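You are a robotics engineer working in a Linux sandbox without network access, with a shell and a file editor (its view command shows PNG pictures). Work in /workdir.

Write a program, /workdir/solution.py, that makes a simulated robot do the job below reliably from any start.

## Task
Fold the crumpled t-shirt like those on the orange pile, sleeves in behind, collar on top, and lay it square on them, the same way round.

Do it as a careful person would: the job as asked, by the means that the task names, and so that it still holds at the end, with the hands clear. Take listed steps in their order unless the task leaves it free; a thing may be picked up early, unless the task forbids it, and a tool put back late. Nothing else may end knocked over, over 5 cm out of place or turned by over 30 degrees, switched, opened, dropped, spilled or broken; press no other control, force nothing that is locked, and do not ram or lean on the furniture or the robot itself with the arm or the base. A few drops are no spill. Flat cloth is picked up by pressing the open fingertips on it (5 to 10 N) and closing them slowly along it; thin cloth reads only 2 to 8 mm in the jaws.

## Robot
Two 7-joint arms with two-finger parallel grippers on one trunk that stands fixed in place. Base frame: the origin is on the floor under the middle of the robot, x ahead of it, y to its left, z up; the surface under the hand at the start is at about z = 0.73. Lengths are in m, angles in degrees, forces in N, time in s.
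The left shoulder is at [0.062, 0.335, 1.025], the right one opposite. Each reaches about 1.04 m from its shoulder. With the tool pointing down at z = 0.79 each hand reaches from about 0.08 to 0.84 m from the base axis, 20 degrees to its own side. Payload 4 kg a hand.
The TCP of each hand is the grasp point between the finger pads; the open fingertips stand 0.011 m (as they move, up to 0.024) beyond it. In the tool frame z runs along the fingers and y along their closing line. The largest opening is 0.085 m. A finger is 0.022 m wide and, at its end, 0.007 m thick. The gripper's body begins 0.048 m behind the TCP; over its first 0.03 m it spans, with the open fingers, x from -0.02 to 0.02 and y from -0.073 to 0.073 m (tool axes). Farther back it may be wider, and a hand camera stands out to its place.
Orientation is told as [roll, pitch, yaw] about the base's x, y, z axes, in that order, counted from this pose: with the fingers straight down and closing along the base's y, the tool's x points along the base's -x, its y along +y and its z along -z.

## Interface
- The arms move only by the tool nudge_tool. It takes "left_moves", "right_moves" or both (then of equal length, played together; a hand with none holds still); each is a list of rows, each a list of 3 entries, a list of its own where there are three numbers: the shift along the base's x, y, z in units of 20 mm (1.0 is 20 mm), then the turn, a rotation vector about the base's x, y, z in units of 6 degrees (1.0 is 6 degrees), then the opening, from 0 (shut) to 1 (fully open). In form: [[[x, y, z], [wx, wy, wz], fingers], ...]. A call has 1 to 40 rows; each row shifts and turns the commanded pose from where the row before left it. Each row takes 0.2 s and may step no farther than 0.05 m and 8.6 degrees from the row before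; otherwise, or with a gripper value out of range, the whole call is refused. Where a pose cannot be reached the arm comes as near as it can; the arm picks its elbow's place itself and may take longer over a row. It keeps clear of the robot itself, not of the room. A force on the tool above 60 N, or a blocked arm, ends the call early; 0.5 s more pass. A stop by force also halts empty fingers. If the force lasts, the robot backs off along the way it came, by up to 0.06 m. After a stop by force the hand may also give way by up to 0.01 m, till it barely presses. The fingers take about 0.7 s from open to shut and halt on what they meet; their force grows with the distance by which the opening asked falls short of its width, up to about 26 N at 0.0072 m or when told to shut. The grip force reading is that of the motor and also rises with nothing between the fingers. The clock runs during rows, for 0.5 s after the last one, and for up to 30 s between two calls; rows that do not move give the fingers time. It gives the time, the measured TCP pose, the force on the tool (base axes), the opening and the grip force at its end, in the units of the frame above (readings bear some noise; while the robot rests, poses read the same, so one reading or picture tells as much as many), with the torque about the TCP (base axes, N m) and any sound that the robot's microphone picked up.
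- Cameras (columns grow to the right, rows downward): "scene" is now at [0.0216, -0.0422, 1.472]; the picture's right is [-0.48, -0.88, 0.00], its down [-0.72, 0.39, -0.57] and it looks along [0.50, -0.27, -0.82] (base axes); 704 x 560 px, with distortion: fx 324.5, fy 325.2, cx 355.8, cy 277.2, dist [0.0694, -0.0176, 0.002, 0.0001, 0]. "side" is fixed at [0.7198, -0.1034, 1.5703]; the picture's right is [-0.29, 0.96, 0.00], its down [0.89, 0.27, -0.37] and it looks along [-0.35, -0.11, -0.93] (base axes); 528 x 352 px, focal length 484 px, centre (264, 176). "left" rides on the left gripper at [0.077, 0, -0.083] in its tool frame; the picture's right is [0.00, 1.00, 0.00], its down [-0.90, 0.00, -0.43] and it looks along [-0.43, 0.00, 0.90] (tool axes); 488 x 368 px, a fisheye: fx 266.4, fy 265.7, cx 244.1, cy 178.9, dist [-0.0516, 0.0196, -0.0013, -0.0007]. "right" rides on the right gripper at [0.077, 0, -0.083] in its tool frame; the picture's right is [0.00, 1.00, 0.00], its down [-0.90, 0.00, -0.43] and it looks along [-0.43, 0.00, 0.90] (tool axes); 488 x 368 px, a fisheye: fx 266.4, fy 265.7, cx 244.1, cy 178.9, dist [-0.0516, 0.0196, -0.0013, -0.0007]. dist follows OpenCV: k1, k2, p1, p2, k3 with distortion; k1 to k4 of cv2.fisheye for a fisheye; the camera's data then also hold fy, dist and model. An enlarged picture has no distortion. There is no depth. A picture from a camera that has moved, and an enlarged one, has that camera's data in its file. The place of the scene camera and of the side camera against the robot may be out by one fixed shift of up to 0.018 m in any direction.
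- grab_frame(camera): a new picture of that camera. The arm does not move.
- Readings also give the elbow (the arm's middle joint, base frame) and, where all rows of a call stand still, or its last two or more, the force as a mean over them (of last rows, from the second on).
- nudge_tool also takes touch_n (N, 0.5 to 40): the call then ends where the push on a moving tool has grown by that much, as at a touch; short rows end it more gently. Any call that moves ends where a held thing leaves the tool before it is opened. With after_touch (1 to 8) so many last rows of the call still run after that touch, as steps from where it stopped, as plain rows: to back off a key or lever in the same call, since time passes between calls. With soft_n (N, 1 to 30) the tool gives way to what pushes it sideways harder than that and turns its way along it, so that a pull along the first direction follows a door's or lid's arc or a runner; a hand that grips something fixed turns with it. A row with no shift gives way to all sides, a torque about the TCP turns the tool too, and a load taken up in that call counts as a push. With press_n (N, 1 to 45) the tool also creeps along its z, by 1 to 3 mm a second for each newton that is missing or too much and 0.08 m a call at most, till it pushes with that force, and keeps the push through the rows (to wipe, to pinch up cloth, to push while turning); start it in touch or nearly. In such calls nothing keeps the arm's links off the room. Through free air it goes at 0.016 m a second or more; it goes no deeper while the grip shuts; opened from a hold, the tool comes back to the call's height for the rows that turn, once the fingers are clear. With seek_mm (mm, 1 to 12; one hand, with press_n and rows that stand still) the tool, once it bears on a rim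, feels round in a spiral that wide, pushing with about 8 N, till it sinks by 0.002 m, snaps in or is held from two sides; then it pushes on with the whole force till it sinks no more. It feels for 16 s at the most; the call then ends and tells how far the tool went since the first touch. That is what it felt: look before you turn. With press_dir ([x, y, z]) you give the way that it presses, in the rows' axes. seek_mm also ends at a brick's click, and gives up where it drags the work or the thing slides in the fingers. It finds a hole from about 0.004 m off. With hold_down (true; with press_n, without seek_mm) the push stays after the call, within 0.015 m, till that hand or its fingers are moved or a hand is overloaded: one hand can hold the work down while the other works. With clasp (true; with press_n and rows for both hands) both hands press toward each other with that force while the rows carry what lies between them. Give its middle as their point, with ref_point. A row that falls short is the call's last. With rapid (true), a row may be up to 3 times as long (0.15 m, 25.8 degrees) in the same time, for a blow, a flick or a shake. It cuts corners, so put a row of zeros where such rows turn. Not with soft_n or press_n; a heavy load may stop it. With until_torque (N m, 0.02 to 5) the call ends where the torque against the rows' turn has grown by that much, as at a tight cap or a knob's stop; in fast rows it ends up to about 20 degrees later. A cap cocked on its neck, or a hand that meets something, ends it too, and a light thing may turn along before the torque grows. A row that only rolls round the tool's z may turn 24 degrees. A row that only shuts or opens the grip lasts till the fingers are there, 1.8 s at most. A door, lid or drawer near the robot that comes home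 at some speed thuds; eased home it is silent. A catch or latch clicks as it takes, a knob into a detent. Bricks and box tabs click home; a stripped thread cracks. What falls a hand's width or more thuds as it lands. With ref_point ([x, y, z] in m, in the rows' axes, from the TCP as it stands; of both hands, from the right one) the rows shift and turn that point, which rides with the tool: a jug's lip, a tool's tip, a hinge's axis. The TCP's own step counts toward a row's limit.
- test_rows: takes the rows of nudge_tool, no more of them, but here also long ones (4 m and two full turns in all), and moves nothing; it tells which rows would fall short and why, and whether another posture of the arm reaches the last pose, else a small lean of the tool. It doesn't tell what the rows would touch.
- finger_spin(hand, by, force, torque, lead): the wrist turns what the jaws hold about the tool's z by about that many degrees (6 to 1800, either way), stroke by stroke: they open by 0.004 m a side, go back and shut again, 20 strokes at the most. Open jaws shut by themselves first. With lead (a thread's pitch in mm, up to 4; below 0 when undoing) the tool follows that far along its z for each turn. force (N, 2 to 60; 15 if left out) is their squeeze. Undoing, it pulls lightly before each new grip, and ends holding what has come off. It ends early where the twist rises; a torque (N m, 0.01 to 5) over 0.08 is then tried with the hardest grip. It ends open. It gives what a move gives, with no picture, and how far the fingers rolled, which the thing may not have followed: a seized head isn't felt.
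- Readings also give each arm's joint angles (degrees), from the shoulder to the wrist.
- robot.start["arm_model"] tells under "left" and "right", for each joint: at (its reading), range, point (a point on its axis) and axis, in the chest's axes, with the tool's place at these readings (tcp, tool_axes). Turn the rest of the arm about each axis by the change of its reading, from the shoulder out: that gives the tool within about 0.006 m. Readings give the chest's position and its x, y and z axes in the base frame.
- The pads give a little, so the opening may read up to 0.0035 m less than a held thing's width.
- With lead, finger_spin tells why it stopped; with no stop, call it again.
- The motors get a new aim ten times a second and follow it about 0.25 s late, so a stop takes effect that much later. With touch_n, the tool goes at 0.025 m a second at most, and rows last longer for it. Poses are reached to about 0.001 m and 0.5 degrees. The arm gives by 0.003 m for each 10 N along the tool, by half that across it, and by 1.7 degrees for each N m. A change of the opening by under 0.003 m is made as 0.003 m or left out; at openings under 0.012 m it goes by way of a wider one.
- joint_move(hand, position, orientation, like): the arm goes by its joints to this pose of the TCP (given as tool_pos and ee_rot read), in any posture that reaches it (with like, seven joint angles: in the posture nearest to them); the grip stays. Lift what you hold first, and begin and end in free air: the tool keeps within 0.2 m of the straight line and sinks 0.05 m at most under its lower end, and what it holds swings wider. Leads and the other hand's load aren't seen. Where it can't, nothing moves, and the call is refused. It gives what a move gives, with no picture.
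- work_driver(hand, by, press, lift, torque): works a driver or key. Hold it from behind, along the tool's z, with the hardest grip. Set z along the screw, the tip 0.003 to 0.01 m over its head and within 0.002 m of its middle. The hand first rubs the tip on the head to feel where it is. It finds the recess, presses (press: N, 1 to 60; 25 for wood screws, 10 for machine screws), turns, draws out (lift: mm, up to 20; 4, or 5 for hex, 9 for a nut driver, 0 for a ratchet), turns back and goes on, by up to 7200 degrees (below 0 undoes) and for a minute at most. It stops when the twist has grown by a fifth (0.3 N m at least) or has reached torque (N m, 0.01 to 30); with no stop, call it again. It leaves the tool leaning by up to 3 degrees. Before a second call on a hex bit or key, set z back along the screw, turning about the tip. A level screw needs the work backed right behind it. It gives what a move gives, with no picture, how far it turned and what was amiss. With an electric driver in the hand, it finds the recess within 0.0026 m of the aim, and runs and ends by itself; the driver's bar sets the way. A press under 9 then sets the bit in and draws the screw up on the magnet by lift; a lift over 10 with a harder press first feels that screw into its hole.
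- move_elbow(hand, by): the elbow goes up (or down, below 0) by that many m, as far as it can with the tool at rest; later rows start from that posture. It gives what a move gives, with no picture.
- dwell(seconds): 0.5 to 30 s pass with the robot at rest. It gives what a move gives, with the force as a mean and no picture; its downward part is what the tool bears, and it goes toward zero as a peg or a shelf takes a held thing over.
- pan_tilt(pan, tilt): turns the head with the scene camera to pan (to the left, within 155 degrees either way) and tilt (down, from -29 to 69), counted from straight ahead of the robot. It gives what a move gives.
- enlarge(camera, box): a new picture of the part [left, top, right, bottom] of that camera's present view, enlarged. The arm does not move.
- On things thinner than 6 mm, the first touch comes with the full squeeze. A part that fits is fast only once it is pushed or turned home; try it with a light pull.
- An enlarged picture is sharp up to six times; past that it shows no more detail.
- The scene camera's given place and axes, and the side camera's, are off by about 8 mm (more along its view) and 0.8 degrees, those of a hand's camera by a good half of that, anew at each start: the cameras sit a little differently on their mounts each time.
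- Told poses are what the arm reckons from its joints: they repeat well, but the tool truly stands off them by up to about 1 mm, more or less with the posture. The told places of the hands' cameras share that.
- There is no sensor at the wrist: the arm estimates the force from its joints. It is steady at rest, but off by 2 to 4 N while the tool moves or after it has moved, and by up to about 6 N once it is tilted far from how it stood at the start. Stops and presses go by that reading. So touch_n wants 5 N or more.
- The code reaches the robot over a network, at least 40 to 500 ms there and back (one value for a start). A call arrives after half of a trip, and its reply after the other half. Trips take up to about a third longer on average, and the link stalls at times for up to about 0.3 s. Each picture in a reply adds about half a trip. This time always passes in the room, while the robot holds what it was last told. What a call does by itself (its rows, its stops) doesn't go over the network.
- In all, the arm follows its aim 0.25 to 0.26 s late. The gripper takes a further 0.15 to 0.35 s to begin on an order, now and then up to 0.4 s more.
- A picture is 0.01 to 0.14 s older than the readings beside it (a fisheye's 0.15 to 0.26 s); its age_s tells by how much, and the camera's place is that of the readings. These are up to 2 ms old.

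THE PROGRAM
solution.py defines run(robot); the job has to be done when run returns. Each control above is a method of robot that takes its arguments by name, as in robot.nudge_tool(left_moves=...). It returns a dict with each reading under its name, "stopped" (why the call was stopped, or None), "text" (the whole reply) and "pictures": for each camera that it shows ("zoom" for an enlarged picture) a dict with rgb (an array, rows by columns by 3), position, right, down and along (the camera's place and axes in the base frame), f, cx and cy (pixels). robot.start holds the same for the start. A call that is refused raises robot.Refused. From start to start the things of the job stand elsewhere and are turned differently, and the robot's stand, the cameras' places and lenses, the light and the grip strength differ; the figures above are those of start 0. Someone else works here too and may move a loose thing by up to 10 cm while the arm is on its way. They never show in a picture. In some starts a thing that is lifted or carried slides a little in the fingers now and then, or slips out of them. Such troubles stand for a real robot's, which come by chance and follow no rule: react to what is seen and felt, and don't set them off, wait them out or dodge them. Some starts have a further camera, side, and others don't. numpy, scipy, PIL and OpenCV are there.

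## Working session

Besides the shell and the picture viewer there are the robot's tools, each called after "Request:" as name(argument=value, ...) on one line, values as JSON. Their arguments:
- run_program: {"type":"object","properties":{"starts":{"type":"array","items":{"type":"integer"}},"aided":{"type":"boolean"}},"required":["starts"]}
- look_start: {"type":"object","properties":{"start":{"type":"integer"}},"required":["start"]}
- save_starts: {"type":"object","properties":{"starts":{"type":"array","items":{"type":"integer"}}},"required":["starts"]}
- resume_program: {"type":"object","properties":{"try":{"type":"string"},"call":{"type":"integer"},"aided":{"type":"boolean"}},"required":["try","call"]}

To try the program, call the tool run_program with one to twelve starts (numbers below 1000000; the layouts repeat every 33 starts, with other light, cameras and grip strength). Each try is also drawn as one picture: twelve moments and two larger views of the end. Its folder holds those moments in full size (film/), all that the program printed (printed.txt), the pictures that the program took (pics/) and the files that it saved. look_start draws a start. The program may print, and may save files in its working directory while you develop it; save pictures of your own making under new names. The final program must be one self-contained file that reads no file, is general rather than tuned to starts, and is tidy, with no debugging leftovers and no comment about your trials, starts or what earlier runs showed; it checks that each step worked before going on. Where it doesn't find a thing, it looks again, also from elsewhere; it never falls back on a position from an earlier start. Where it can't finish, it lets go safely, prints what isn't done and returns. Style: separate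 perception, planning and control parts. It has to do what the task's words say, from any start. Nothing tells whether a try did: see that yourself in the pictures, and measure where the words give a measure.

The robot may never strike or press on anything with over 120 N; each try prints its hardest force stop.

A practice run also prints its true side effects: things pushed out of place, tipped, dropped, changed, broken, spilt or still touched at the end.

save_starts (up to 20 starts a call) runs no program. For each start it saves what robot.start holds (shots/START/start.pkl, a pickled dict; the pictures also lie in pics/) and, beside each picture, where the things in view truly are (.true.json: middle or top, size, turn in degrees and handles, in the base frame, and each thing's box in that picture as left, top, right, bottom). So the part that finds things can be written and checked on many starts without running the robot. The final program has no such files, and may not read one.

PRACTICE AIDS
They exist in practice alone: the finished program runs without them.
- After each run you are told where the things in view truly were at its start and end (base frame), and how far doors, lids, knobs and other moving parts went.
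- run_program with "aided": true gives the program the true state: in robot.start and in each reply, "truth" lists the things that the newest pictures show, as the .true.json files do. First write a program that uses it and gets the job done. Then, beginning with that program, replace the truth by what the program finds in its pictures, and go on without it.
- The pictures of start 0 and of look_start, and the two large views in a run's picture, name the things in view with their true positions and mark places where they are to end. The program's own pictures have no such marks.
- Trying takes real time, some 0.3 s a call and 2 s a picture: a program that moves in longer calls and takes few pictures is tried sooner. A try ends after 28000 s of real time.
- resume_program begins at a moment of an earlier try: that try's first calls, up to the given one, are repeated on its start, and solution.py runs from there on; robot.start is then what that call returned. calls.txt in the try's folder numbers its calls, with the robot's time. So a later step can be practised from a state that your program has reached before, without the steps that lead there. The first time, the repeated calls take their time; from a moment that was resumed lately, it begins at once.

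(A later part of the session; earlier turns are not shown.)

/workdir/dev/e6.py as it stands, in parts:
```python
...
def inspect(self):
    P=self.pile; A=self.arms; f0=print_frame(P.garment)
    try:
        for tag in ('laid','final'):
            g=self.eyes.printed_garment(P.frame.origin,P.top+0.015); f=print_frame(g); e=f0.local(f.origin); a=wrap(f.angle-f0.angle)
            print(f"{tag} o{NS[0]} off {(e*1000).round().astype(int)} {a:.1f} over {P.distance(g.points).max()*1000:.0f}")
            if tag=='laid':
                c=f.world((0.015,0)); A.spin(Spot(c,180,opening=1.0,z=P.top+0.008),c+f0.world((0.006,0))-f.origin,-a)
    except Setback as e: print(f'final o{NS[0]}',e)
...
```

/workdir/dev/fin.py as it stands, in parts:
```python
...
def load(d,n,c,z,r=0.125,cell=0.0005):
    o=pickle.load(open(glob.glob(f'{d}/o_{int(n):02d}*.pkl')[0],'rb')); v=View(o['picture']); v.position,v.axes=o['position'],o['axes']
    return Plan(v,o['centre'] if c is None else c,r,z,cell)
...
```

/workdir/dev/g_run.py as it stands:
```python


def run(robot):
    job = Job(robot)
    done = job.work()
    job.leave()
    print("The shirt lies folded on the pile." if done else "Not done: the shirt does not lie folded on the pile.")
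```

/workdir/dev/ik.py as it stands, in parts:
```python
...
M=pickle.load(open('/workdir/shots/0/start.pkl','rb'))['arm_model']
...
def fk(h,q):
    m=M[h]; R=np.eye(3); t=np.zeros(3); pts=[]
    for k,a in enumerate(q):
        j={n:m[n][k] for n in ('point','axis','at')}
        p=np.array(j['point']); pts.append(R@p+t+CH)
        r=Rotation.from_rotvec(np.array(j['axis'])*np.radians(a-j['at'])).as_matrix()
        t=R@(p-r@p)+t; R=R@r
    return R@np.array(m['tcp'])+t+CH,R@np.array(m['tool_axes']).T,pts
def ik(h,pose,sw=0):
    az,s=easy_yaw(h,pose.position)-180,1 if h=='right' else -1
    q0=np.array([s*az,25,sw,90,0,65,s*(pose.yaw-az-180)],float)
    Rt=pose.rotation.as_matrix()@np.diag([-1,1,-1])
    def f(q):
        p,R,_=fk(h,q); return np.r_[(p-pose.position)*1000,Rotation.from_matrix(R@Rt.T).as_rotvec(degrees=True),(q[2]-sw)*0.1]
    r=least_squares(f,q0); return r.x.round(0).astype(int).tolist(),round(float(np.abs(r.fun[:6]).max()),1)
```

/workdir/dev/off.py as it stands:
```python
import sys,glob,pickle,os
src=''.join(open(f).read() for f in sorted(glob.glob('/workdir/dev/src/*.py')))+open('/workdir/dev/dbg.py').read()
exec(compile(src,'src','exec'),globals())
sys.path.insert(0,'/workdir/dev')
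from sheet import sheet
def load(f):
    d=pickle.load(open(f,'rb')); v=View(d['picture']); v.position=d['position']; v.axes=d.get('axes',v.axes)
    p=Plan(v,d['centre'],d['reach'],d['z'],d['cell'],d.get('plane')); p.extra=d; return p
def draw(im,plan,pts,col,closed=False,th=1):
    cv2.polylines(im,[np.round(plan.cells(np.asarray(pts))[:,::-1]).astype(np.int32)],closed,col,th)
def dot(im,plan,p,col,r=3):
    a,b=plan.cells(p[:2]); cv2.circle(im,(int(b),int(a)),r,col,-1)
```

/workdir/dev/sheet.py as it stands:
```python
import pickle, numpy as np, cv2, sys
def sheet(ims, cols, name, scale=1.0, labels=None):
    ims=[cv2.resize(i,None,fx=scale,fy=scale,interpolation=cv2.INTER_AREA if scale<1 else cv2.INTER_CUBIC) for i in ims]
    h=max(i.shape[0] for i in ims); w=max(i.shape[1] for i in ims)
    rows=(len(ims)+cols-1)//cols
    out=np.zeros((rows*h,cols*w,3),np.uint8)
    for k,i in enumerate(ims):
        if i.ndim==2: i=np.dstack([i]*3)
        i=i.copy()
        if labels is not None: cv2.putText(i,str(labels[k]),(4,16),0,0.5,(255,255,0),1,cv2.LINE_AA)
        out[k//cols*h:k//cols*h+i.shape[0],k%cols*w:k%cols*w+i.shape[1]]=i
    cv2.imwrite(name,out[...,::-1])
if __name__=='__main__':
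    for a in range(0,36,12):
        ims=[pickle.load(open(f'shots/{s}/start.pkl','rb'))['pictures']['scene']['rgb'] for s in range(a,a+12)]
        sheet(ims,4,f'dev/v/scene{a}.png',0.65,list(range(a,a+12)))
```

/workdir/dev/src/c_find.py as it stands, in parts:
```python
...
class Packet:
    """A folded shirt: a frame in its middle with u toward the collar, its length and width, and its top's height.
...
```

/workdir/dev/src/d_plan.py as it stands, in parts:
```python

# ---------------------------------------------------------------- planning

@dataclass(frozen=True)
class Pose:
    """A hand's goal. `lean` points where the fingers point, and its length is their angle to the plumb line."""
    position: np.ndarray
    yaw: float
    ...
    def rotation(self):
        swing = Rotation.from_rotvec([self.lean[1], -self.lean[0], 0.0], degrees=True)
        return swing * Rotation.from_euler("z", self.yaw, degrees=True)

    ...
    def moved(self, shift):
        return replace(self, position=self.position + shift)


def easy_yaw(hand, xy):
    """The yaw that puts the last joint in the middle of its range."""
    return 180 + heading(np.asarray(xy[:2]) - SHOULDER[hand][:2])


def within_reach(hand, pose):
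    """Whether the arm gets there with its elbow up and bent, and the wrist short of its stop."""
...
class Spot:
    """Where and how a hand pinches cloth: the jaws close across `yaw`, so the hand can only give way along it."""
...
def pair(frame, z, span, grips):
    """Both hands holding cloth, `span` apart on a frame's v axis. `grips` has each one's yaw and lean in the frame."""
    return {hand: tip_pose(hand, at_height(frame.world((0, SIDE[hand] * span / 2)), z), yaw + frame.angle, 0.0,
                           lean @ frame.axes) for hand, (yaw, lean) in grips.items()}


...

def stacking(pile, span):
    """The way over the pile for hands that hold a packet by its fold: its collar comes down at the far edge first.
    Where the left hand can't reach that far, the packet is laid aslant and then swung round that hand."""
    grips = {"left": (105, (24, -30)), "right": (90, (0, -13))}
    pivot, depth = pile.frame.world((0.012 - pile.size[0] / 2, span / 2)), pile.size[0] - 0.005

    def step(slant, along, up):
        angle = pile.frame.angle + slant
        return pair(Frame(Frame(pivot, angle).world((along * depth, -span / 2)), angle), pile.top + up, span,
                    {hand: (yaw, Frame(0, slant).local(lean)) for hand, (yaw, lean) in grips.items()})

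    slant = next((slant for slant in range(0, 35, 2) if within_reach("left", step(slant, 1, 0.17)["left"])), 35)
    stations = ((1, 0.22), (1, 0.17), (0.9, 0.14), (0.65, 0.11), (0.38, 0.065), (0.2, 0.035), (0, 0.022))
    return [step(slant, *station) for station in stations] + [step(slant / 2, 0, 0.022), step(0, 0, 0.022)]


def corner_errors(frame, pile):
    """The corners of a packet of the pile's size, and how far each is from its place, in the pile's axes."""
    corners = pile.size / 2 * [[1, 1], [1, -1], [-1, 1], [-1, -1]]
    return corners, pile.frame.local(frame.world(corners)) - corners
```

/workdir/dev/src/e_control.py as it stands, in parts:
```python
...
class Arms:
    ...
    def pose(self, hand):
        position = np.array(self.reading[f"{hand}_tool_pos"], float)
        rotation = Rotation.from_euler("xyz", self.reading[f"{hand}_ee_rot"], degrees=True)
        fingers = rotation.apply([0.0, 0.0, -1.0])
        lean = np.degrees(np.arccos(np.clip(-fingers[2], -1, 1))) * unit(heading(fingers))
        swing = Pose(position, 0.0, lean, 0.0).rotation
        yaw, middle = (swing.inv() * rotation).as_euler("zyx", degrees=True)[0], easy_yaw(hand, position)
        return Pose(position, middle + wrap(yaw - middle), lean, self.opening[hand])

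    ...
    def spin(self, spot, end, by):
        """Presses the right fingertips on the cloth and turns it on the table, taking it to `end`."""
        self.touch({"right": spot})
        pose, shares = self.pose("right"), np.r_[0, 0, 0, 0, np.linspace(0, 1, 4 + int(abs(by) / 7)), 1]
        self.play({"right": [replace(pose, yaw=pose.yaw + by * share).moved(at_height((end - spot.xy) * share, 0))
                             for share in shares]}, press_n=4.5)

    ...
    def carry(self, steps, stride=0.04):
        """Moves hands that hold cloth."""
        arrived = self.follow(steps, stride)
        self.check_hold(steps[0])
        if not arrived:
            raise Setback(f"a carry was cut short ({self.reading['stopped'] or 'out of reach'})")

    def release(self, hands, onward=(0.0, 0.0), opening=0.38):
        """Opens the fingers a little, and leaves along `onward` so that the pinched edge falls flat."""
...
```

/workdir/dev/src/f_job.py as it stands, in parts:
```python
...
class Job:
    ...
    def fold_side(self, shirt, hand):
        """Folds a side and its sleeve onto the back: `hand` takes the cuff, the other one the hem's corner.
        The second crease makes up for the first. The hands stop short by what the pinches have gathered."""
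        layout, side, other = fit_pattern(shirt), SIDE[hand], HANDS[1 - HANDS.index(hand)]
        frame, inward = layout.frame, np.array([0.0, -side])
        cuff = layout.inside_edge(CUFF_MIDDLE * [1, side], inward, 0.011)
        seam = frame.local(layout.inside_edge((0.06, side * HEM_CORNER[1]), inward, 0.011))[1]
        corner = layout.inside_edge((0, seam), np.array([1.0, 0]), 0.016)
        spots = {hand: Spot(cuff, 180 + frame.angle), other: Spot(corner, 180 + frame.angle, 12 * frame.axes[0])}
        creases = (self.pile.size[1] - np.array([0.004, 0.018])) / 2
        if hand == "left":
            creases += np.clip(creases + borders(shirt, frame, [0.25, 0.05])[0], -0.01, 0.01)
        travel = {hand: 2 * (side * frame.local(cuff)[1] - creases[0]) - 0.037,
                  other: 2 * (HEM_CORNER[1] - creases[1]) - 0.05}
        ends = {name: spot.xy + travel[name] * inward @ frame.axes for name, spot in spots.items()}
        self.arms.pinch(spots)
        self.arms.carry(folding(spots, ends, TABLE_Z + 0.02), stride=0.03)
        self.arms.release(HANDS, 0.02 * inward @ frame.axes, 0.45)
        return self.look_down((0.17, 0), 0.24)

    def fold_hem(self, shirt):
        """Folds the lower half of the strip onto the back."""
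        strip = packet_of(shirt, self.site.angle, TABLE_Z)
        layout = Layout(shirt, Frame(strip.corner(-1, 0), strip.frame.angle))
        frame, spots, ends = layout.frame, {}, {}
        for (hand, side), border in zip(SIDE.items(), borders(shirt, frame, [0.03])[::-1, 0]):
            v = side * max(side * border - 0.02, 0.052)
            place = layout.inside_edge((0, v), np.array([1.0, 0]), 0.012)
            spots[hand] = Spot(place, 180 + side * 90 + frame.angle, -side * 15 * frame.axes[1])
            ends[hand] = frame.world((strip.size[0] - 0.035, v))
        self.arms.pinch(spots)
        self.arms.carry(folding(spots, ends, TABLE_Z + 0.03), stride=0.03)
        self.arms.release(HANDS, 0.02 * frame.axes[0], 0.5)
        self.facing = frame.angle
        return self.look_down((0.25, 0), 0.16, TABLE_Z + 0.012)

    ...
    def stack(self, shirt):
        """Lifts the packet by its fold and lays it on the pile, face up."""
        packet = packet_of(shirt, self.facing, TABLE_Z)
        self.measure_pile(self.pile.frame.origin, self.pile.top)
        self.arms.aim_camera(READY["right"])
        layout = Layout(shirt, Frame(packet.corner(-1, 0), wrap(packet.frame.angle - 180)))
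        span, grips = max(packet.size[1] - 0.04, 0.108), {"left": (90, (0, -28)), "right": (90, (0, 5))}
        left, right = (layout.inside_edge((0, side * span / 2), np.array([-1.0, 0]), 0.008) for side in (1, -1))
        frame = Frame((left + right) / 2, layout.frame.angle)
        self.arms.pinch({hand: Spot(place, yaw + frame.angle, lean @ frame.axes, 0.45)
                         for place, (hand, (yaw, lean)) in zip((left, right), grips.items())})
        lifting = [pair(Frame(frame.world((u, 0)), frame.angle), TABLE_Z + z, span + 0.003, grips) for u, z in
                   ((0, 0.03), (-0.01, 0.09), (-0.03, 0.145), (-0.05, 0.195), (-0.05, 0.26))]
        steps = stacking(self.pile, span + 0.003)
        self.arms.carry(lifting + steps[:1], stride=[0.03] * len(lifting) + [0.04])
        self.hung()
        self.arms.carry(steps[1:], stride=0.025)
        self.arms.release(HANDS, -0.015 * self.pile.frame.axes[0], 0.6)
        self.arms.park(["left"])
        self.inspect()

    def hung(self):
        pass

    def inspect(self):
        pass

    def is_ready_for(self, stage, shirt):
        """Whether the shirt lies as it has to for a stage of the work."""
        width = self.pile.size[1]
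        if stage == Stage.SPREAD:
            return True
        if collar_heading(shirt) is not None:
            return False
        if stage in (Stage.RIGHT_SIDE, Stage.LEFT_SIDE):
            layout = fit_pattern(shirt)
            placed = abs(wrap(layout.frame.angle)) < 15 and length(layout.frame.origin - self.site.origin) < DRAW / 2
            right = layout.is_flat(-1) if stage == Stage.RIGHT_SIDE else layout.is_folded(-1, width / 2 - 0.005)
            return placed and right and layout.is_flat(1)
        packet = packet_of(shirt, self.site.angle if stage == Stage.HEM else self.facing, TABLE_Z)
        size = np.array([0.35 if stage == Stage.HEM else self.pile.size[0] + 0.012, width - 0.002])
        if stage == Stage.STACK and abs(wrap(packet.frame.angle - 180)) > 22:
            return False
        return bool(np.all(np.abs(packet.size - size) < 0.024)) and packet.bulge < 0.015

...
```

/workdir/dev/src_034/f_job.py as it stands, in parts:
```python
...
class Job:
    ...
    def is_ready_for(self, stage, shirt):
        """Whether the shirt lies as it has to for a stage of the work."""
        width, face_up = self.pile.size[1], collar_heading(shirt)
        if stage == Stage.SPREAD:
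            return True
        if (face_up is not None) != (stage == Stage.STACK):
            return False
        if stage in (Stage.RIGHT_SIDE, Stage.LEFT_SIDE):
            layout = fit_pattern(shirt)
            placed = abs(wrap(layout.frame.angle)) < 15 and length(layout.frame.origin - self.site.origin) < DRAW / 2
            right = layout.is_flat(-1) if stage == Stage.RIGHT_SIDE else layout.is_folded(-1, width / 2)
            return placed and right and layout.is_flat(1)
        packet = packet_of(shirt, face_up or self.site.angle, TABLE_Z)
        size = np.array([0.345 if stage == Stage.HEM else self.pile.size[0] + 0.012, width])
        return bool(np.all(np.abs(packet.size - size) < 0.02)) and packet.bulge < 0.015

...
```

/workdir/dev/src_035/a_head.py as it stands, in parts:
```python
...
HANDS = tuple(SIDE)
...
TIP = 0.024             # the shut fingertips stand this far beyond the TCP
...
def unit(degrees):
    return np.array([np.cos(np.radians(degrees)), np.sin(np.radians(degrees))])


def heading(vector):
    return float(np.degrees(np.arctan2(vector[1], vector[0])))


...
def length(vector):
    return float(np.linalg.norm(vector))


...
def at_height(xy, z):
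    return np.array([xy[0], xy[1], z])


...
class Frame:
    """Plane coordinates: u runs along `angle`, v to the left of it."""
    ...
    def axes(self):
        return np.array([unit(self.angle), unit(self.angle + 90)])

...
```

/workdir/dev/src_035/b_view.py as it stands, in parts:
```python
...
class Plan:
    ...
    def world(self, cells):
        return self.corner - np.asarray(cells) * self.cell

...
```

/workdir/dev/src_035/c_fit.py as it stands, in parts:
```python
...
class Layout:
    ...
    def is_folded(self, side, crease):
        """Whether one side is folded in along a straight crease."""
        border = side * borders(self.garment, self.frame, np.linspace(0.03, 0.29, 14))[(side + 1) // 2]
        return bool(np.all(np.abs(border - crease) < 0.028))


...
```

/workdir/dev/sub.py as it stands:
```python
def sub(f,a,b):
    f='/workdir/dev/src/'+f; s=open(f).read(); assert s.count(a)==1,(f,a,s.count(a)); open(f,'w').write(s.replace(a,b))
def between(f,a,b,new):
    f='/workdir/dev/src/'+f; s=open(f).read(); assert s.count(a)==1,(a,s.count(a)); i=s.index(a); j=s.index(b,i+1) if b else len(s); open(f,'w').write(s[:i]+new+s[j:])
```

View /workdir/dev/v/a.png

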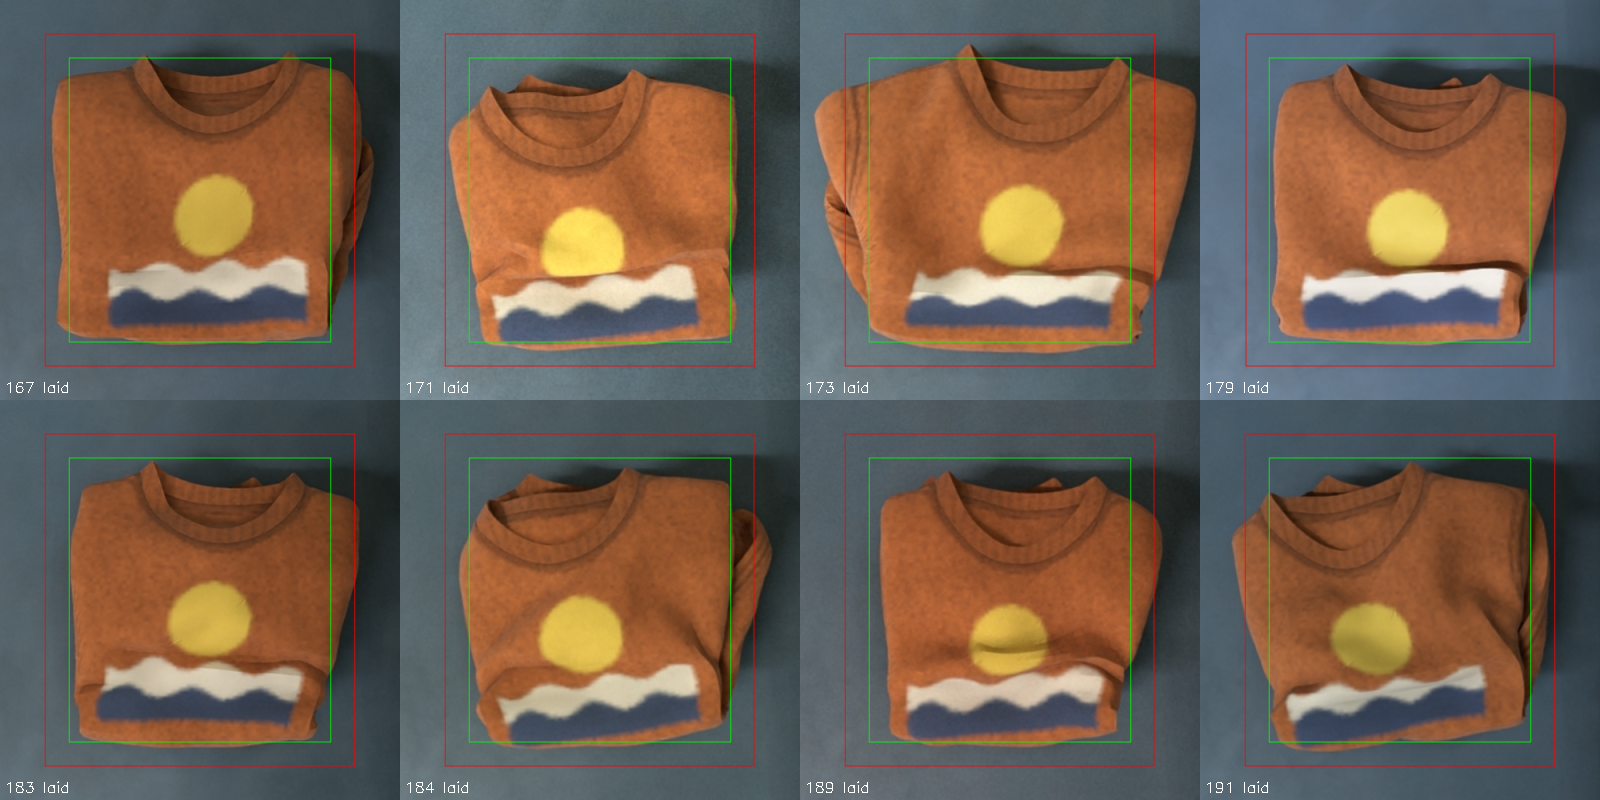

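```bash
cd /workdir && cat dev/ik.py; python3 - <<'E'
import pickle
s=pickle.load(open('shots/0/start.pkl','rb'))
for h in('left','right'): print(h,[j['range'] for j in s['arm_model'][h]['joints']] if 'joints' in s['arm_model'][h] else s['arm_model'][h].keys())
E
for s in 189 173 191 179; do echo $s; grep -v swing runs/042_start$s/log.txt | tail -12 | head -7 | sed -E "s/ F \[[^]]*\]//g; s/\{[^}]*\} //g" | cut -c1-260; done
```

```text
exec(open('/workdir/dev/off.py').read())
M=pickle.load(open('/workdir/shots/0/start.pkl','rb'))['arm_model']
CH=np.array([0,0,1.0247])
def fk(h,q):
    m=M[h]; R=np.eye(3); t=np.zeros(3); pts=[]
    for k,a in enumerate(q):
        j={n:m[n][k] for n in ('point','axis','at')}
        p=np.array(j['point']); pts.append(R@p+t+CH)
        r=Rotation.from_rotvec(np.array(j['axis'])*np.radians(a-j['at'])).as_matrix()
        t=R@(p-r@p)+t; R=R@r
    return R@np.array(m['tcp'])+t+CH,R@np.array(m['tool_axes']).T,pts
def ik(h,pose,sw=0):
    az,s=easy_yaw(h,pose.position)-180,1 if h=='right' else -1
    q0=np.array([s*az,25,sw,90,0,65,s*(pose.yaw-az-180)],float)
    Rt=pose.rotation.as_matrix()@np.diag([-1,1,-1])
    def f(q):
        p,R,_=fk(h,q); return np.r_[(p-pose.position)*1000,Rotation.from_matrix(R@Rt.T).as_rotvec(degrees=True),(q[2]-sw)*0.1]
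    r=least_squares(f,q0); return r.x.round(0).astype(int).tolist(),round(float(np.abs(r.fun[:6]).max()),1)
left dict_keys(['at', 'range', 'point', 'axis', 'slides', 'tcp', 'tool_axes'])
right dict_keys(['at', 'range', 'point', 'axis', 'slides', 'tcp', 'tool_axes'])
189
319.6 L [0.59, 0.09, 0.76] yaw 92 q [-4, 56, -25, 88, -12, 33, 88] el [0.41, 0.36, 1.26] gap 0.0387 R [0.58, -0.04, 0.76] yaw 91 q [44, 57, 33, 77, -40, 55, -89] el [0.32, -0.09, 1.25] gap 0.0381 
323.7 L [0.59, 0.09, 0.76] yaw 91 q [-4, 56, -26, 88, -12, 33, 88] el [0.41, 0.36, 1.26] gap 0.0064 R [0.58, -0.04, 0.76] yaw 91 q [43, 57, 32, 77, -40, 55, -89] el [0.32, -0.09, 1.25] gap 0.0073 
329.4 L [0.64, -0.27, 1.02] yaw 104 q [41, 52, -9, 42, 2, 48, 31] el [0.31, 0.12, 1.28] gap 0.0055 R [0.65, -0.39, 1.03] yaw 89 q [20, 45, 46, 53, -17, 88, -75] el [0.34, -0.24, 1.32] gap 0.0068 
333.9 L [0.48, -0.27, 0.83] yaw 105 q [58, 50, 3, 86, 3, 6, 16] el [0.24, 0.06, 1.3] gap 0.0053 R [0.49, -0.39, 0.83] yaw 90 q [31, 39, 44, 108, -20, 42, -69] el [0.3, -0.2, 1.35] gap 0.0068 
337.9 L [0.47, -0.27, 0.9] yaw 104 q [59, 43, 4, 85, 3, 14, 15] el [0.21, 0.09, 1.33] gap 0.0517 R [0.48, -0.39, 0.9] yaw 90 q [36, 31, 50, 107, -14, 51, -72] el [0.24, -0.21, 1.38] gap 0.0508 
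341.9 L [0.27, 0.38, 0.95] yaw 180 q [15, -7, 26, 131, 4, 55, 9] el [0.01, 0.35, 1.44] gap 0.0851 R [0.48, -0.39, 0.9] yaw 90 q [36, 31, 50, 107, -14, 51, -72] el [0.24, -0.21, 1.38] gap 0.0508 
348.2 L [0.27, 0.38, 0.95] yaw 180 q [15, -7, 26, 131, 4, 55, 9] el [0.01, 0.35, 1.44] gap 0.0851 R [0.48, -0.34, 1.02] yaw 180 q [5, 5, 7, 109, -2, 49, 3] el [0.1, -0.33, 1.44] gap 0.0851 
173
307.2 L [0.58, -0.04, 0.76] yaw 96 q [12, 58, -23, 82, -12, 28, 72] el [0.41, 0.26, 1.25] gap 0.0392 R [0.6, -0.18, 0.76] yaw 96 q [30, 55, 33, 84, -40, 54, -67] el [0.36, -0.16, 1.26] gap 0.0387 
314.9 L [0.58, -0.04, 0.76] yaw 97 q [12, 58, -23, 82, -12, 28, 71] el [0.41, 0.26, 1.25] gap 0.0035 R [0.6, -0.18, 0.76] yaw 96 q [30, 54, 33, 83, -40, 54, -67] el [0.36, -0.16, 1.27] gap 0.0044 
319.9 L [0.64, -0.46, 1.01] yaw 104 q [55, 66, 5, 36, -9, 10, 28] el [0.28, 0.02, 1.2] gap 0.0024 R [0.65, -0.6, 1.03] yaw 90 q [-5, 51, 47, 40, -24, 91, -57] el [0.39, -0.36, 1.29] gap 0.004 
325.1 L [0.48, -0.46, 0.82] yaw 105 q [70, 71, 19, 39, -12, 31, 13] el [0.2, -0.04, 1.16] gap 0.0024 R [0.49, -0.6, 0.83] yaw 89 q [3, 43, 44, 101, -26, 41, -41] el [0.35, -0.32, 1.33] gap 0.004 
328.1 L [0.46, -0.46, 0.89] yaw 105 q [72, 66, 20, 39, -10, 37, 12] el [0.19, -0.03, 1.2] gap 0.0517 R [0.47, -0.6, 0.9] yaw 89 q [6, 36, 49, 99, -20, 50, -43] el [0.31, -0.31, 1.36] gap 0.0513 
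333.6 L [0.27, 0.38, 0.95] yaw 180 q [42, -11, 48, 132, 10, 56, 0] el [0.01, 0.39, 1.44] gap 0.0851 R [0.47, -0.6, 0.9] yaw 89 q [6, 36, 49, 99, -20, 50, -43] el [0.31, -0.31, 1.36] gap 0.0513 
345.1 L [0.27, 0.38, 0.95] yaw 180 q [-32, -6, -16, 130, -2, 55, 17] el [0.02, 0.31, 1.44] gap 0.0851 R [0.48, -0.53, 1.02] yaw 180 q [-5, 13, 30, 101, -17, 54, 42] el [0.15, -0.34, 1.44] gap 0.0851 
191
300.9 L [0.6, -0.02, 0.76] yaw 89 q [7, 61, -25, 75, -8, 38, 79] el [0.42, 0.29, 1.23] gap 0.0384 R [0.61, -0.15, 0.76] yaw 88 q [34, 57, 35, 80, -42, 56, -79] el [0.36, -0.14, 1.25] gap 0.038 
305.1 L [0.6, -0.02, 0.76] yaw 89 q [7, 61, -26, 75, -8, 37, 79] el [0.42, 0.29, 1.23] gap 0.0068 R [0.61, -0.15, 0.76] yaw 89 q [34, 56, 34, 79, -42, 56, -79] el [0.36, -0.14, 1.25] gap 0.0052 
310.5 L [0.76, -0.38, 1.01] yaw 134 q [37, 73, -25, 35, -18, -4, 39] el [0.38, 0.09, 1.15] gap 0.006 R [0.83, -0.49, 1.02] yaw 119 q [6, 53, 41, 41, -22, 63, -44] el [0.4, -0.3, 1.27] gap 0.0036 
315.5 L [0.63, -0.46, 0.82] yaw 104 q [55, 80, 4, 36, -19, 2, 38] el [0.3, -0.01, 1.1] gap 0.006 R [0.64, -0.59, 0.83] yaw 89 q [1, 58, 44, 66, -27, 62, -55] el [0.42, -0.33, 1.25] gap 0.0032 
318.4 L [0.61, -0.46, 0.89] yaw 104 q [58, 72, 8, 42, -20, 4, 36] el [0.28, -0.0, 1.16] gap 0.0516 R [0.63, -0.59, 0.9] yaw 89 q [2, 51, 45, 66, -24, 68, -54] el [0.39, -0.33, 1.28] gap 0.0508 
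323.4 L [0.27, 0.38, 0.95] yaw 180 q [24, -8, 34, 132, 5, 55, 7] el [0.01, 0.36, 1.44] gap 0.0853 R [0.63, -0.59, 0.9] yaw 89 q [2, 52, 45, 66, -24, 68, -54] el [0.39, -0.33, 1.28] gap 0.0508 
330.2 L [0.27, 0.38, 0.95] yaw 180 q [24, -8, 34, 132, 5, 55, 6] el [0.01, 0.36, 1.44] gap 0.0853 R [0.63, -0.53, 1.02] yaw 180 q [-10, 30, 19, 74, -17, 62, 32] el [0.27, -0.37, 1.39] gap 0.0848 
179
343.0 L [0.59, 0.07, 0.76] yaw 90 q [0, 57, -21, 84, -17, 36, 92] el [0.41, 0.33, 1.26] gap 0.0389 R [0.59, -0.06, 0.76] yaw 90 q [41, 58, 33, 76, -40, 56, -88] el [0.33, -0.1, 1.25] gap 0.0383 
346.4 L [0.59, 0.07, 0.76] yaw 90 q [0, 56, -21, 85, -17, 36, 92] el [0.41, 0.33, 1.26] gap 0.0056 R [0.59, -0.06, 0.76] yaw 90 q [41, 57, 32, 76, -40, 55, -88] el [0.33, -0.1, 1.25] gap 0.0069 
352.9 L [0.79, -0.36, 1.01] yaw 104 q [36, 74, -26, 33, -19, -2, 72] el [0.39, 0.1, 1.15] gap 0.005 R [0.79, -0.49, 1.02] yaw 89 q [5, 55, 45, 34, -25, 77, -73] el [0.4, -0.31, 1.26] gap 0.0059 
356.8 L [0.63, -0.36, 0.83] yaw 104 q [55, 72, 19, 36, -30, 34, 40] el [0.29, 0.0, 1.15] gap 0.005 R [0.64, -0.49, 0.83] yaw 89 q [12, 54, 43, 74, -24, 59, -64] el [0.4, -0.27, 1.27] gap 0.0063 
360.2 L [0.62, -0.36, 0.9] yaw 104 q [56, 66, 20, 37, -28, 39, 37] el [0.28, 0.01, 1.19] gap 0.0512 R [0.63, -0.49, 0.9] yaw 89 q [13, 48, 44, 72, -21, 66, -63] el [0.37, -0.27, 1.3] gap 0.0515 
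364.8 L [0.27, 0.38, 0.95] yaw 180 q [44, -12, 50, 132, 11, 56, -2] el [0.01, 0.39, 1.44] gap 0.0851 R [0.63, -0.49, 0.9] yaw 89 q [13, 48, 44, 72, -21, 66, -63] el [0.37, -0.27, 1.3] gap 0.0515 
375.4 L [0.27, 0.38, 0.95] yaw 180 q [-32, -6, -17, 130, -2, 55, 16] el [0.02, 0.31, 1.44] gap 0.0851 R [0.63, -0.43, 1.02] yaw 180 q [0, 26, 20, 80, -15, 59, 22] el [0.25, -0.33, 1.4] gap 0.0851 
```

```bash
cd /workdir && cat dev/off.py | head -8; cat > /tmp/t1.py <<'E'
exec(open('/workdir/dev/ik.py').read())
print(M['right']['range']); print(M['left']['range'])
def pitched(tip,phi,lam,yaw0=90):
    R=Rotation.from_euler('y',-phi,degrees=True)*Rotation.from_euler('x',-lam,degrees=True)*Rotation.from_euler('z',yaw0,degrees=True)
    f=R.apply([0,0,-1.]); lean=np.degrees(np.arccos(-f[2]))*unit(heading(f))
    yaw=(Pose(np.zeros(3),0,lean,0).rotation.inv()*R).as_euler('zyx',degrees=True)[0]
    p=Pose(np.array(tip),yaw,lean,0); return p.moved(-TIP*p.fingers)
for px,py in((.56,-.336),(.56,-.536),(.61,-.436),(.71,-.386)):
  for phi,lam in((20,15),(30,15),(40,15),(30,25),(40,25)):
    p=pitched([px-.085,py-.055,.812],phi,lam); r=ik('right',p,35); 
    print(px,py,phi,lam,'yaw %.0f'%p.yaw,p.lean.round(),r,fk('right',r[0])[2][3].round(2))
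print('left far')
for px,py in((.56,-.336),(.56,-.536),(.61,-.436),(.61,-.486),(.66,-.436),(.66,-.486),(.66,-.536),(.71,-.386),(.71,-.436),(.71,-.536)):
  out=[]
  for lam in (30,40,45):
    for dx in (.085,.11):
      out.append(next((phi for phi in range(0,91,3) if within_reach('left',pitched([px+dx,py+.055,.96],phi,lam))),None))
  print(px,py,out,'near',[next((phi for phi in range(0,91,3) if within_reach('left',pitched([px-.085,py+.055,.812],phi,lam))),None) for lam in (30,40,45)])
E
python3 /tmp/t1.py
```

```text
import sys,glob,pickle,os
src=''.join(open(f).read() for f in sorted(glob.glob('/workdir/dev/src/*.py')))+open('/workdir/dev/dbg.py').read()
exec(compile(src,'src','exec'),globals())
sys.path.insert(0,'/workdir/dev')
from sheet import sheet
def load(f):
    d=pickle.load(open(f,'rb')); v=View(d['picture']); v.position=d['position']; v.axes=d.get('axes',v.axes)
    p=Plan(v,d['centre'],d['reach'],d['z'],d['cell'],d.get('plane')); p.extra=d; return p
[[-175.0, 175.0], [-126.0, 126.0], [-175.0, 175.0], [2.0, 145.0], [-175.0, 175.0], [-117.0, 117.0], [-175.0, 175.0]]
[[-175.0, 175.0], [-126.0, 126.0], [-175.0, 175.0], [2.0, 145.0], [-175.0, 175.0], [-117.0, 117.0], [-175.0, 175.0]]
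0.56 -0.336 20 15 yaw 87 [ 20. -15.] ([31, 28, 35, 132, -2, 4, -92], 0.0) [ 0.24 -0.23  1.39]
0.56 -0.336 30 15 yaw 86 [ 29. -16.] ([32, 30, 35, 142, -2, -16, -97], 0.0) [ 0.24 -0.22  1.39]
0.56 -0.336 40 15 yaw 85 [ 39. -16.] ([31, 38, 35, 152, 0, -42, -104], 0.0) [ 0.29 -0.2   1.35]
0.56 -0.336 30 25 yaw 83 [ 28. -26.] ([42, 35, 35, 139, -53, -16, -59], 0.0) [ 0.25 -0.17  1.37]
0.56 -0.336 40 25 yaw 81 [ 37. -27.] ([45, 42, 35, 147, -29, -34, -94], 0.0) [ 0.27 -0.13  1.33]
0.56 -0.536 20 15 yaw 87 [ 20. -15.] ([-4, 32, 35, 124, -258, -15, 193], 0.0) [ 0.29 -0.35  1.38]
0.56 -0.536 30 15 yaw 86 [ 29. -16.] ([-9, 33, 35, 133, 55, -26, -119], 0.0) [ 0.29 -0.37  1.38]
0.56 -0.536 40 15 yaw 85 [ 39. -16.] ([-15, 38, 35, 140, 41, -47, -103], 0.0) [ 0.31 -0.4   1.35]
0.56 -0.536 30 25 yaw 83 [ 28. -26.] ([1, 36, 35, 137, 16, -25, -92], 0.0) [ 0.31 -0.33  1.36]
0.56 -0.536 40 25 yaw 81 [ 37. -27.] ([-4, 42, 35, 144, 16, -49, -94], 0.0) [ 0.34 -0.36  1.33]
0.61 -0.436 20 15 yaw 87 [ 20. -15.] ([13, 33, 35, 122, -51, 10, -30], 0.0) [ 0.29 -0.28  1.38]
0.61 -0.436 30 15 yaw 86 [ 29. -16.] ([12, 33, 35, 132, 37, -17, -120], 0.0) [ 0.29 -0.29  1.38]
0.61 -0.436 40 15 yaw 85 [ 39. -16.] ([9, 38, 35, 141, 21, -39, -106], 0.0) [ 0.32 -0.3   1.35]
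0.61 -0.436 30 25 yaw 83 [ 28. -26.] ([22, 37, 35, 132, -15, -15, -79], 0.0) [ 0.3  -0.24  1.36]
0.61 -0.436 40 25 yaw 81 [ 37. -27.] ([21, 42, 35, 141, -6, -36, -95], 0.0) [ 0.33 -0.23  1.33]
0.71 -0.386 20 15 yaw 87 [ 20. -15.] ([20, 41, 35, 104, -25, 21, -67], 0.0) [ 0.32 -0.24  1.34]
0.71 -0.386 30 15 yaw 86 [ 29. -16.] ([21, 40, 35, 115, -95, 7, 0], 0.0) [ 0.32 -0.24  1.34]
0.71 -0.386 40 15 yaw 85 [ 39. -16.] ([21, 42, 35, 124, 17, -22, -116], 0.0) [ 0.33 -0.23  1.33]
0.71 -0.386 30 25 yaw 83 [ 28. -26.] ([28, 43, 35, 113, 64, 5, -166], 0.0) [ 0.32 -0.2   1.33]
0.71 -0.386 40 25 yaw 81 [ 37. -27.] ([29, 45, 35, 122, -25, -18, -83], 0.0) [ 0.33 -0.19  1.32]
left far
0.56 -0.336 [18, 24, 9, 15, 6, 12] near [0, 0, 0]
0.56 -0.536 [None, None, 60, 72, 54, 63] near [30, 12, 6]
0.61 -0.436 [48, 54, 39, 45, 36, 42] near [6, 0, 0]
0.61 -0.486 [69, None, 54, 63, 51, 57] near [21, 6, 0]
0.66 -0.436 [60, 69, 51, 60, 48, 57] near [18, 6, 0]
0.66 -0.486 [None, None, 75, None, 69, None] near [30, 18, 12]
0.66 -0.536 [None, None, None, None, None, None] near [60, 36, 30]
0.71 -0.386 [60, 66, 54, 60, 51, 60] near [15, 6, 3]
0.71 -0.436 [None, None, 69, None, 69, None] near [27, 18, 12]
0.71 -0.536 [None, None, None, None, None, None] near [None, 51, 45]
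```

```bash
cd /workdir && cp -r dev/src dev/src_042
python3 - <<'E'
exec(open('dev/sub.py').read())
between('d_plan.py','def stacking(pile, span):','def corner_errors','''def fold_grips(left_pitch, right_pitch):
    """Yaws and leans for hands on a fold along v. They pitch about the fold, so that it is not twisted."""
    grips = {}
    for hand, pitch, tilt in (("left", left_pitch, 35), ("right", right_pitch, 4)):
        fingers = Rotation.from_euler("xy", [-tilt, -pitch], degrees=True).apply([0.0, 0.0, -1.0])
        twist = 2 * np.degrees(np.arctan(np.tan(np.radians([pitch, tilt]) / 2).prod()))
        grips[hand] = 90 - twist, lean_of(fingers)
    return grips


def stacking(pile, span):
    """The way over the pile for hands that hold a packet by its fold: its collar comes down at the far edge first.
    Where the left hand can't reach that far, the packet is laid aslant and then swung round that hand."""
    pivot = pile.frame.world((0.008 - pile.size[0] / 2, span / 2 + 0.002))

    def step(slant, along, up):
        angle = pile.frame.angle + slant
        frame = Frame(Frame(pivot, angle).world((along, -span / 2)), angle)
        for pitch in range(30, 70, 3):
            grips = fold_grips(pitch, 27)
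            poses = pair(frame, pile.top + up, span, grips)
            if length(poses["left"].lean) < length(grips["left"][1]) + 1:
                break
        return poses

    slant = next((slant for slant in range(0, 35, 2) if within_reach("left", step(slant, 0.17, 0.18)["left"])), 35)
    stations = (0.17, 0.225), (0.168, 0.18), (0.135, 0.15), (0.085, 0.115), (0.045, 0.075), (0.017, 0.04), (0, 0.024)
    return [step(slant, *station) for station in stations] + [step(slant / 2, 0, 0.024), step(0, 0, 0.024)]


''')
sub('d_plan.py','def easy_yaw(hand, xy):','''def lean_of(fingers):
    return np.degrees(np.arccos(np.clip(-fingers[2], -1, 1))) * unit(heading(fingers))


def easy_yaw(hand, xy):''')
sub('e_control.py','''        fingers = rotation.apply([0.0, 0.0, -1.0])
        lean = np.degrees(np.arccos(np.clip(-fingers[2], -1, 1))) * unit(heading(fingers))
''','''        lean = lean_of(rotation.apply([0.0, 0.0, -1.0]))
''')
sub('f_job.py','''span, grips = max(packet.size[1] - 0.04, 0.108), {"left": (90, (0, -28)), "right": (90, (0, 5))}''','''span, grips = max(packet.size[1] - 0.04, 0.104), fold_grips(0, 0)''')
sub('f_job.py','''        self.arms.carry(lifting + steps[:1], stride=[0.03] * len(lifting) + [0.04])
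        self.hung()
        self.arms.carry(steps[1:], stride=0.025)
        self.arms.release(HANDS, -0.015 * self.pile.frame.axes[0], 0.6)
''','''        self.arms.carry(lifting + steps, stride=[0.03] * len(lifting) + [0.04] + [0.025] * (len(steps) - 1))
        self.arms.release(HANDS, -0.03 * self.pile.frame.axes[0], 0.45)
''')
sub('f_job.py','''    def hung(self):
        pass

''','')
sub('f_job.py','creases = (self.pile.size[1] - np.array([0.004, 0.018])) / 2','creases = (self.pile.size[1] - np.array([0.018, 0.022])) / 2')
sub('f_job.py','strip.size[0] - 0.035, v','strip.size[0] - 0.028, v')
sub('f_job.py','width = self.pile.size[1]\n','width = self.pile.size[1] - 0.014\n')
sub('f_job.py','layout.is_folded(-1, width / 2 - 0.005)','layout.is_folded(-1, width / 2)')
sub('f_job.py','self.pile.size[0] + 0.012, width - 0.002]','self.pile.size[0] + 0.008, width]')
E
python3 - <<'E'
s=open('/workdir/dev/e6.py').read()
a=s.index('def hung'); b=s.index('def inspect')
s=s[:a]+s[b:]
s=s.replace("c=f.world((0.015,0)); A.spin(Spot(c,180,opening=1.0,z=P.top+0.008),c+f0.world((0.006,0))-f.origin,-a)","c=f.world((0.025,0)); A.spin(Spot(c,180,opening=1.0,z=P.top+0.008),c+f0.axes.T@[max(0.01-e[0],0.008),-e[1]],-a)")
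open('/workdir/dev/e6.py','w').write(s)
E
cat > /tmp/t2.py <<'E'
exec(open('/workdir/dev/ik.py').read())
for px,py in((.56,-.336),(.56,-.536),(.61,-.436),(.66,-.486),(.66,-.536),(.71,-.386),(.71,-.436),(.71,-.536)):
    P=Packet(None,Frame(np.array([px,py]),0.0),np.array([0.167,0.158]),0.785)
    st=stacking(P,0.107)
    print(px,py,'slant %.0f'%(heading(st[0]['left'].tip-st[0]['right'].tip)-90))
    for k in (0,1,3,6,8):
        print('   ',*[f"{h[0]} yaw {p.yaw:.0f} lean {p.lean.round()} {within_reach(h,p)} {ik(h,p,0 if h=='left' else 40)}" for h,p in st[k].items()]) if k in (1,8) else None
print(fold_grips(0,0),fold_grips(40,40))
E
python3 /tmp/t2.py
```

```text
0.56 -0.336 slant 0
    l yaw 80 lean [ 26. -36.] True ([42, 50, 0, 58, -18, 29, 69], 0.0) r yaw 89 lean [27. -4.] True ([23, 26, 40, 96, -29, 38, -62], 0.0)
    l yaw 80 lean [ 26. -36.] True ([55, 50, 0, 94, -5, -8, 49], 0.0) r yaw 89 lean [27. -4.] True ([23, 29, 40, 138, -118, 21, 33], 0.0)
0.56 -0.536 slant 0
    l yaw 66 lean [ 60. -45.] True ([61, 73, 0, 35, 93, 23, -23], 0.0) r yaw 89 lean [27. -4.] True ([-4, 34, 40, 85, -44, 50, -33], 0.0)
    l yaw 80 lean [ 26. -36.] True ([65, 70, 0, 44, 19, 23, 20], 0.0) r yaw 89 lean [27. -4.] True ([-12, 36, 40, 123, -88, 36, 30], 0.0)
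0.61 -0.436 slant 0
    l yaw 75 lean [ 39. -38.] True ([49, 64, 0, 36, 8, 26, 50], 0.0) r yaw 89 lean [27. -4.] True ([8, 35, 40, 82, -39, 47, -48], 0.0)
    l yaw 80 lean [ 26. -36.] True ([57, 61, 0, 66, 11, 9, 33], 0.0) r yaw 89 lean [27. -4.] True ([6, 35, 40, 125, -94, 28, 19], 0.0)
0.66 -0.486 slant 2
    l yaw 68 lean [ 67. -49.] True ([53, 77, 0, 35, -50, -21, 122], 0.0) r yaw 91 lean [27. -3.] True ([0, 44, 40, 66, -43, 56, -46], 0.0)
    l yaw 80 lean [ 26. -36.] True ([56, 71, 0, 41, 2, 23, 42], 0.0) r yaw 89 lean [27. -4.] True ([1, 40, 40, 112, -82, 33, 7], 0.0)
0.66 -0.536 slant 35
    l yaw 101 lean [100. -32.] False ([60, 94, 0, 18, -52, -56, 111], 0.0) r yaw 124 lean [24. 12.] True ([-5, 51, 40, 52, -55, 73, -16], 0.0)
    l yaw 74 lean [ 41. -39.] True ([62, 77, 0, 37, 56, 19, -3], 0.0) r yaw 89 lean [27. -4.] True ([-6, 42, 40, 108, -79, 37, 8], 0.0)
0.71 -0.386 slant 0
    l yaw 71 lean [ 49. -41.] True ([42, 68, 0, 35, 9, 14, 59], 0.0) r yaw 89 lean [27. -4.] True ([9, 47, 40, 60, -37, 56, -63], 0.0)
    l yaw 80 lean [ 26. -36.] True ([47, 63, 0, 59, -22, 14, 72], 0.0) r yaw 89 lean [27. -4.] True ([15, 42, 40, 109, -78, 27, -11], 0.0)
0.71 -0.436 slant 0
    l yaw 66 lean [ 64. -49.] True ([47, 76, 0, 35, -38, -15, 112], 0.0) r yaw 89 lean [27. -4.] True ([4, 48, 40, 57, -40, 58, -58], 0.0)
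    l yaw 80 lean [ 26. -36.] True ([50, 69, 0, 45, -9, 21, 57], 0.0) r yaw 89 lean [27. -4.] True ([8, 43, 40, 107, -77, 30, -7], 0.0)
0.71 -0.536 slant 35
    l yaw 101 lean [101. -31.] False ([56, 101, 0, 0, -56, -41, 120], 4.1) r yaw 124 lean [26. 12.] True ([-7, 57, 40, 37, -57, 76, -23], 0.0)
    l yaw 66 lean [ 81. -76.] False ([59, 114, 0, 0, -20, -39, 90], 6.4) r yaw 89 lean [27. -4.] True ([-4, 46, 40, 99, -74, 38, -3], 0.0)
{'left': (np.float64(90.0), array([ 2.1431319e-15, -3.5000000e+01])), 'right': (np.float64(90.0), array([ 2.4492936e-16, -4.0000000e+00]))} {'left': (np.float64(76.90682174159977), array([ 34.5794153 , -37.66837894])), 'right': (np.float64(88.54360588106994), array([39.93046116, -4.34390739]))}
```

```bash
cd /workdir && python3 - <<'E'
exec(open('dev/sub.py').read())
between('d_plan.py','def fold_grips(','def corner_errors','''def fold_grip(pitch, tilt):
    """Yaw and lean of a hand on a fold along v: tilted to the right, then pitched about the fold, untwisted."""
    fingers = Rotation.from_euler("xy", [-tilt, -pitch], degrees=True).apply([0.0, 0.0, -1.0])
    return 90 - 2 * np.degrees(np.arctan(np.tan(np.radians([pitch, tilt]) / 2).prod())), lean_of(fingers)


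def reaching_grip(frame, z, span):
    """The grip with which the left hand reaches its end of a fold, as little tilted as may be; or None."""
    for tilt in range(FOLD_TILT["left"], 76, 4):
        for pitch in range(30, 73, 3):
            yaw, lean = fold_grip(pitch, tilt)
            pose = Pose(at_height(frame.world((0, span / 2)), z), yaw + frame.angle, lean @ frame.axes, 0.0)
            if within_reach("left", pose.moved(-TIP * pose.fingers)):
                return yaw, lean
    return None


def stacking(pile, span):
    """The way over the pile for hands that hold a packet by its fold: its collar comes down at the far edge first.
    Where the left hand can't reach that far, the packet is laid aslant and then swung round that hand."""
    pivot = pile.frame.world((0.008 - pile.size[0] / 2, span / 2 + 0.002))

    def place(slant, along, up):
        angle = pile.frame.angle + slant
        return Frame(Frame(pivot, angle).world((along, -span / 2)), angle), pile.top + up, span

    slant = next((slant for slant in range(0, 35, 2) if reaching_grip(*place(slant, 0.168, 0.18))), 35)
    stations = (0.168, 0.225), (0.168, 0.18), (0.135, 0.15), (0.085, 0.115), (0.045, 0.075), (0.017, 0.04), (0, 0.024)
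    places = [place(slant, *station) for station in stations] + [place(slant / 2, 0, 0.024), place(0, 0, 0.024)]
    return [pair(*spot, {"left": reaching_grip(*spot) or fold_grip(60, 55), "right": fold_grip(27, FOLD_TILT["right"])})
            for spot in places]


''')
sub('d_plan.py','''# ---------------------------------------------------------------- planning

''','''# ---------------------------------------------------------------- planning

FOLD_TILT = {"left": 35, "right": 4}    # side by side on a fold, the hands point this far to the right


''')
sub('f_job.py','''span, grips = max(packet.size[1] - 0.04, 0.104), fold_grips(0, 0)''','''span, grips = max(packet.size[1] - 0.04, 0.104), {hand: fold_grip(0, FOLD_TILT[hand]) for hand in HANDS}''')
E
sed -i 's/^print(fold_grips.*//' /tmp/t2.py; python3 /tmp/t2.py | cut -c1-170; sh dev/mk.sh dev/e6.py dev/g_run.py
```

```text
0.56 -0.336 slant 0
    l yaw 80 lean [ 26. -36.] True ([42, 50, 0, 58, -18, 29, 69], 0.0) r yaw 89 lean [27. -4.] True ([23, 26, 40, 96, -29, 38, -62], 0.0)
    l yaw 80 lean [ 26. -36.] True ([55, 50, 0, 94, -5, -8, 49], 0.0) r yaw 89 lean [27. -4.] True ([23, 29, 40, 138, -118, 21, 33], 0.0)
0.56 -0.536 slant 0
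    l yaw 64 lean [ 54. -47.] True ([59, 71, 0, 36, 83, 17, -14], 0.0) r yaw 89 lean [27. -4.] True ([-4, 34, 40, 85, -44, 50, -33], 0.0)
    l yaw 80 lean [ 26. -36.] True ([65, 70, 0, 44, 19, 23, 20], 0.0) r yaw 89 lean [27. -4.] True ([-12, 36, 40, 123, -88, 36, 30], 0.0)
0.61 -0.436 slant 0
    l yaw 75 lean [ 39. -38.] True ([49, 64, 0, 36, 8, 26, 50], 0.0) r yaw 89 lean [27. -4.] True ([8, 35, 40, 82, -39, 47, -48], 0.0)
    l yaw 80 lean [ 26. -36.] True ([57, 61, 0, 66, 11, 9, 33], 0.0) r yaw 89 lean [27. -4.] True ([6, 35, 40, 125, -94, 28, 19], 0.0)
0.66 -0.486 slant 0
    l yaw 55 lean [ 52. -58.] True ([47, 74, 0, 35, 10, -7, 67], 0.0) r yaw 89 lean [27. -4.] True ([0, 43, 40, 67, -42, 55, -48], 0.0)
    l yaw 80 lean [ 26. -36.] True ([56, 71, 0, 41, 2, 23, 42], 0.0) r yaw 89 lean [27. -4.] True ([1, 40, 40, 112, -82, 33, 7], 0.0)
0.66 -0.536 slant 14
    l yaw 56 lean [ 53. -63.] True ([47, 76, 0, 35, 13, -13, 62], 0.0) r yaw 103 lean [27.  2.] True ([-6, 48, 40, 57, -49, 64, -32], 0.0)
    l yaw 74 lean [ 41. -39.] True ([62, 77, 0, 37, 56, 19, -3], 0.0) r yaw 89 lean [27. -4.] True ([-6, 42, 40, 108, -79, 37, 8], 0.0)
0.71 -0.386 slant 0
    l yaw 71 lean [ 49. -41.] True ([42, 68, 0, 35, 9, 14, 59], 0.0) r yaw 89 lean [27. -4.] True ([9, 47, 40, 60, -37, 56, -63], 0.0)
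    l yaw 80 lean [ 26. -36.] True ([47, 63, 0, 59, -22, 14, 72], 0.0) r yaw 89 lean [27. -4.] True ([15, 42, 40, 109, -78, 27, -11], 0.0)
0.71 -0.436 slant 0
    l yaw 58 lean [ 55. -54.] True ([43, 74, 0, 34, 11, -6, 66], 0.0) r yaw 89 lean [27. -4.] True ([4, 48, 40, 57, -40, 58, -58], 0.0)
    l yaw 80 lean [ 26. -36.] True ([50, 69, 0, 45, -9, 21, 57], 0.0) r yaw 89 lean [27. -4.] True ([8, 43, 40, 107, -77, 30, -7], 0.0)
0.71 -0.536 slant 26
    l yaw 64 lean [ 58. -60.] True ([45, 77, 0, 34, 5, -15, 66], 0.0) r yaw 115 lean [26.  8.] True ([-9, 58, 40, 35, -54, 76, -32], 0.0)
    l yaw 67 lean [ 49. -46.] True ([60, 82, 0, 36, -76, -16, 139], 0.0) r yaw 89 lean [27. -4.] True ([-4, 46, 40, 99, -74, 38, -3], 0.0)
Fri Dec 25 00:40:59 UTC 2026
```

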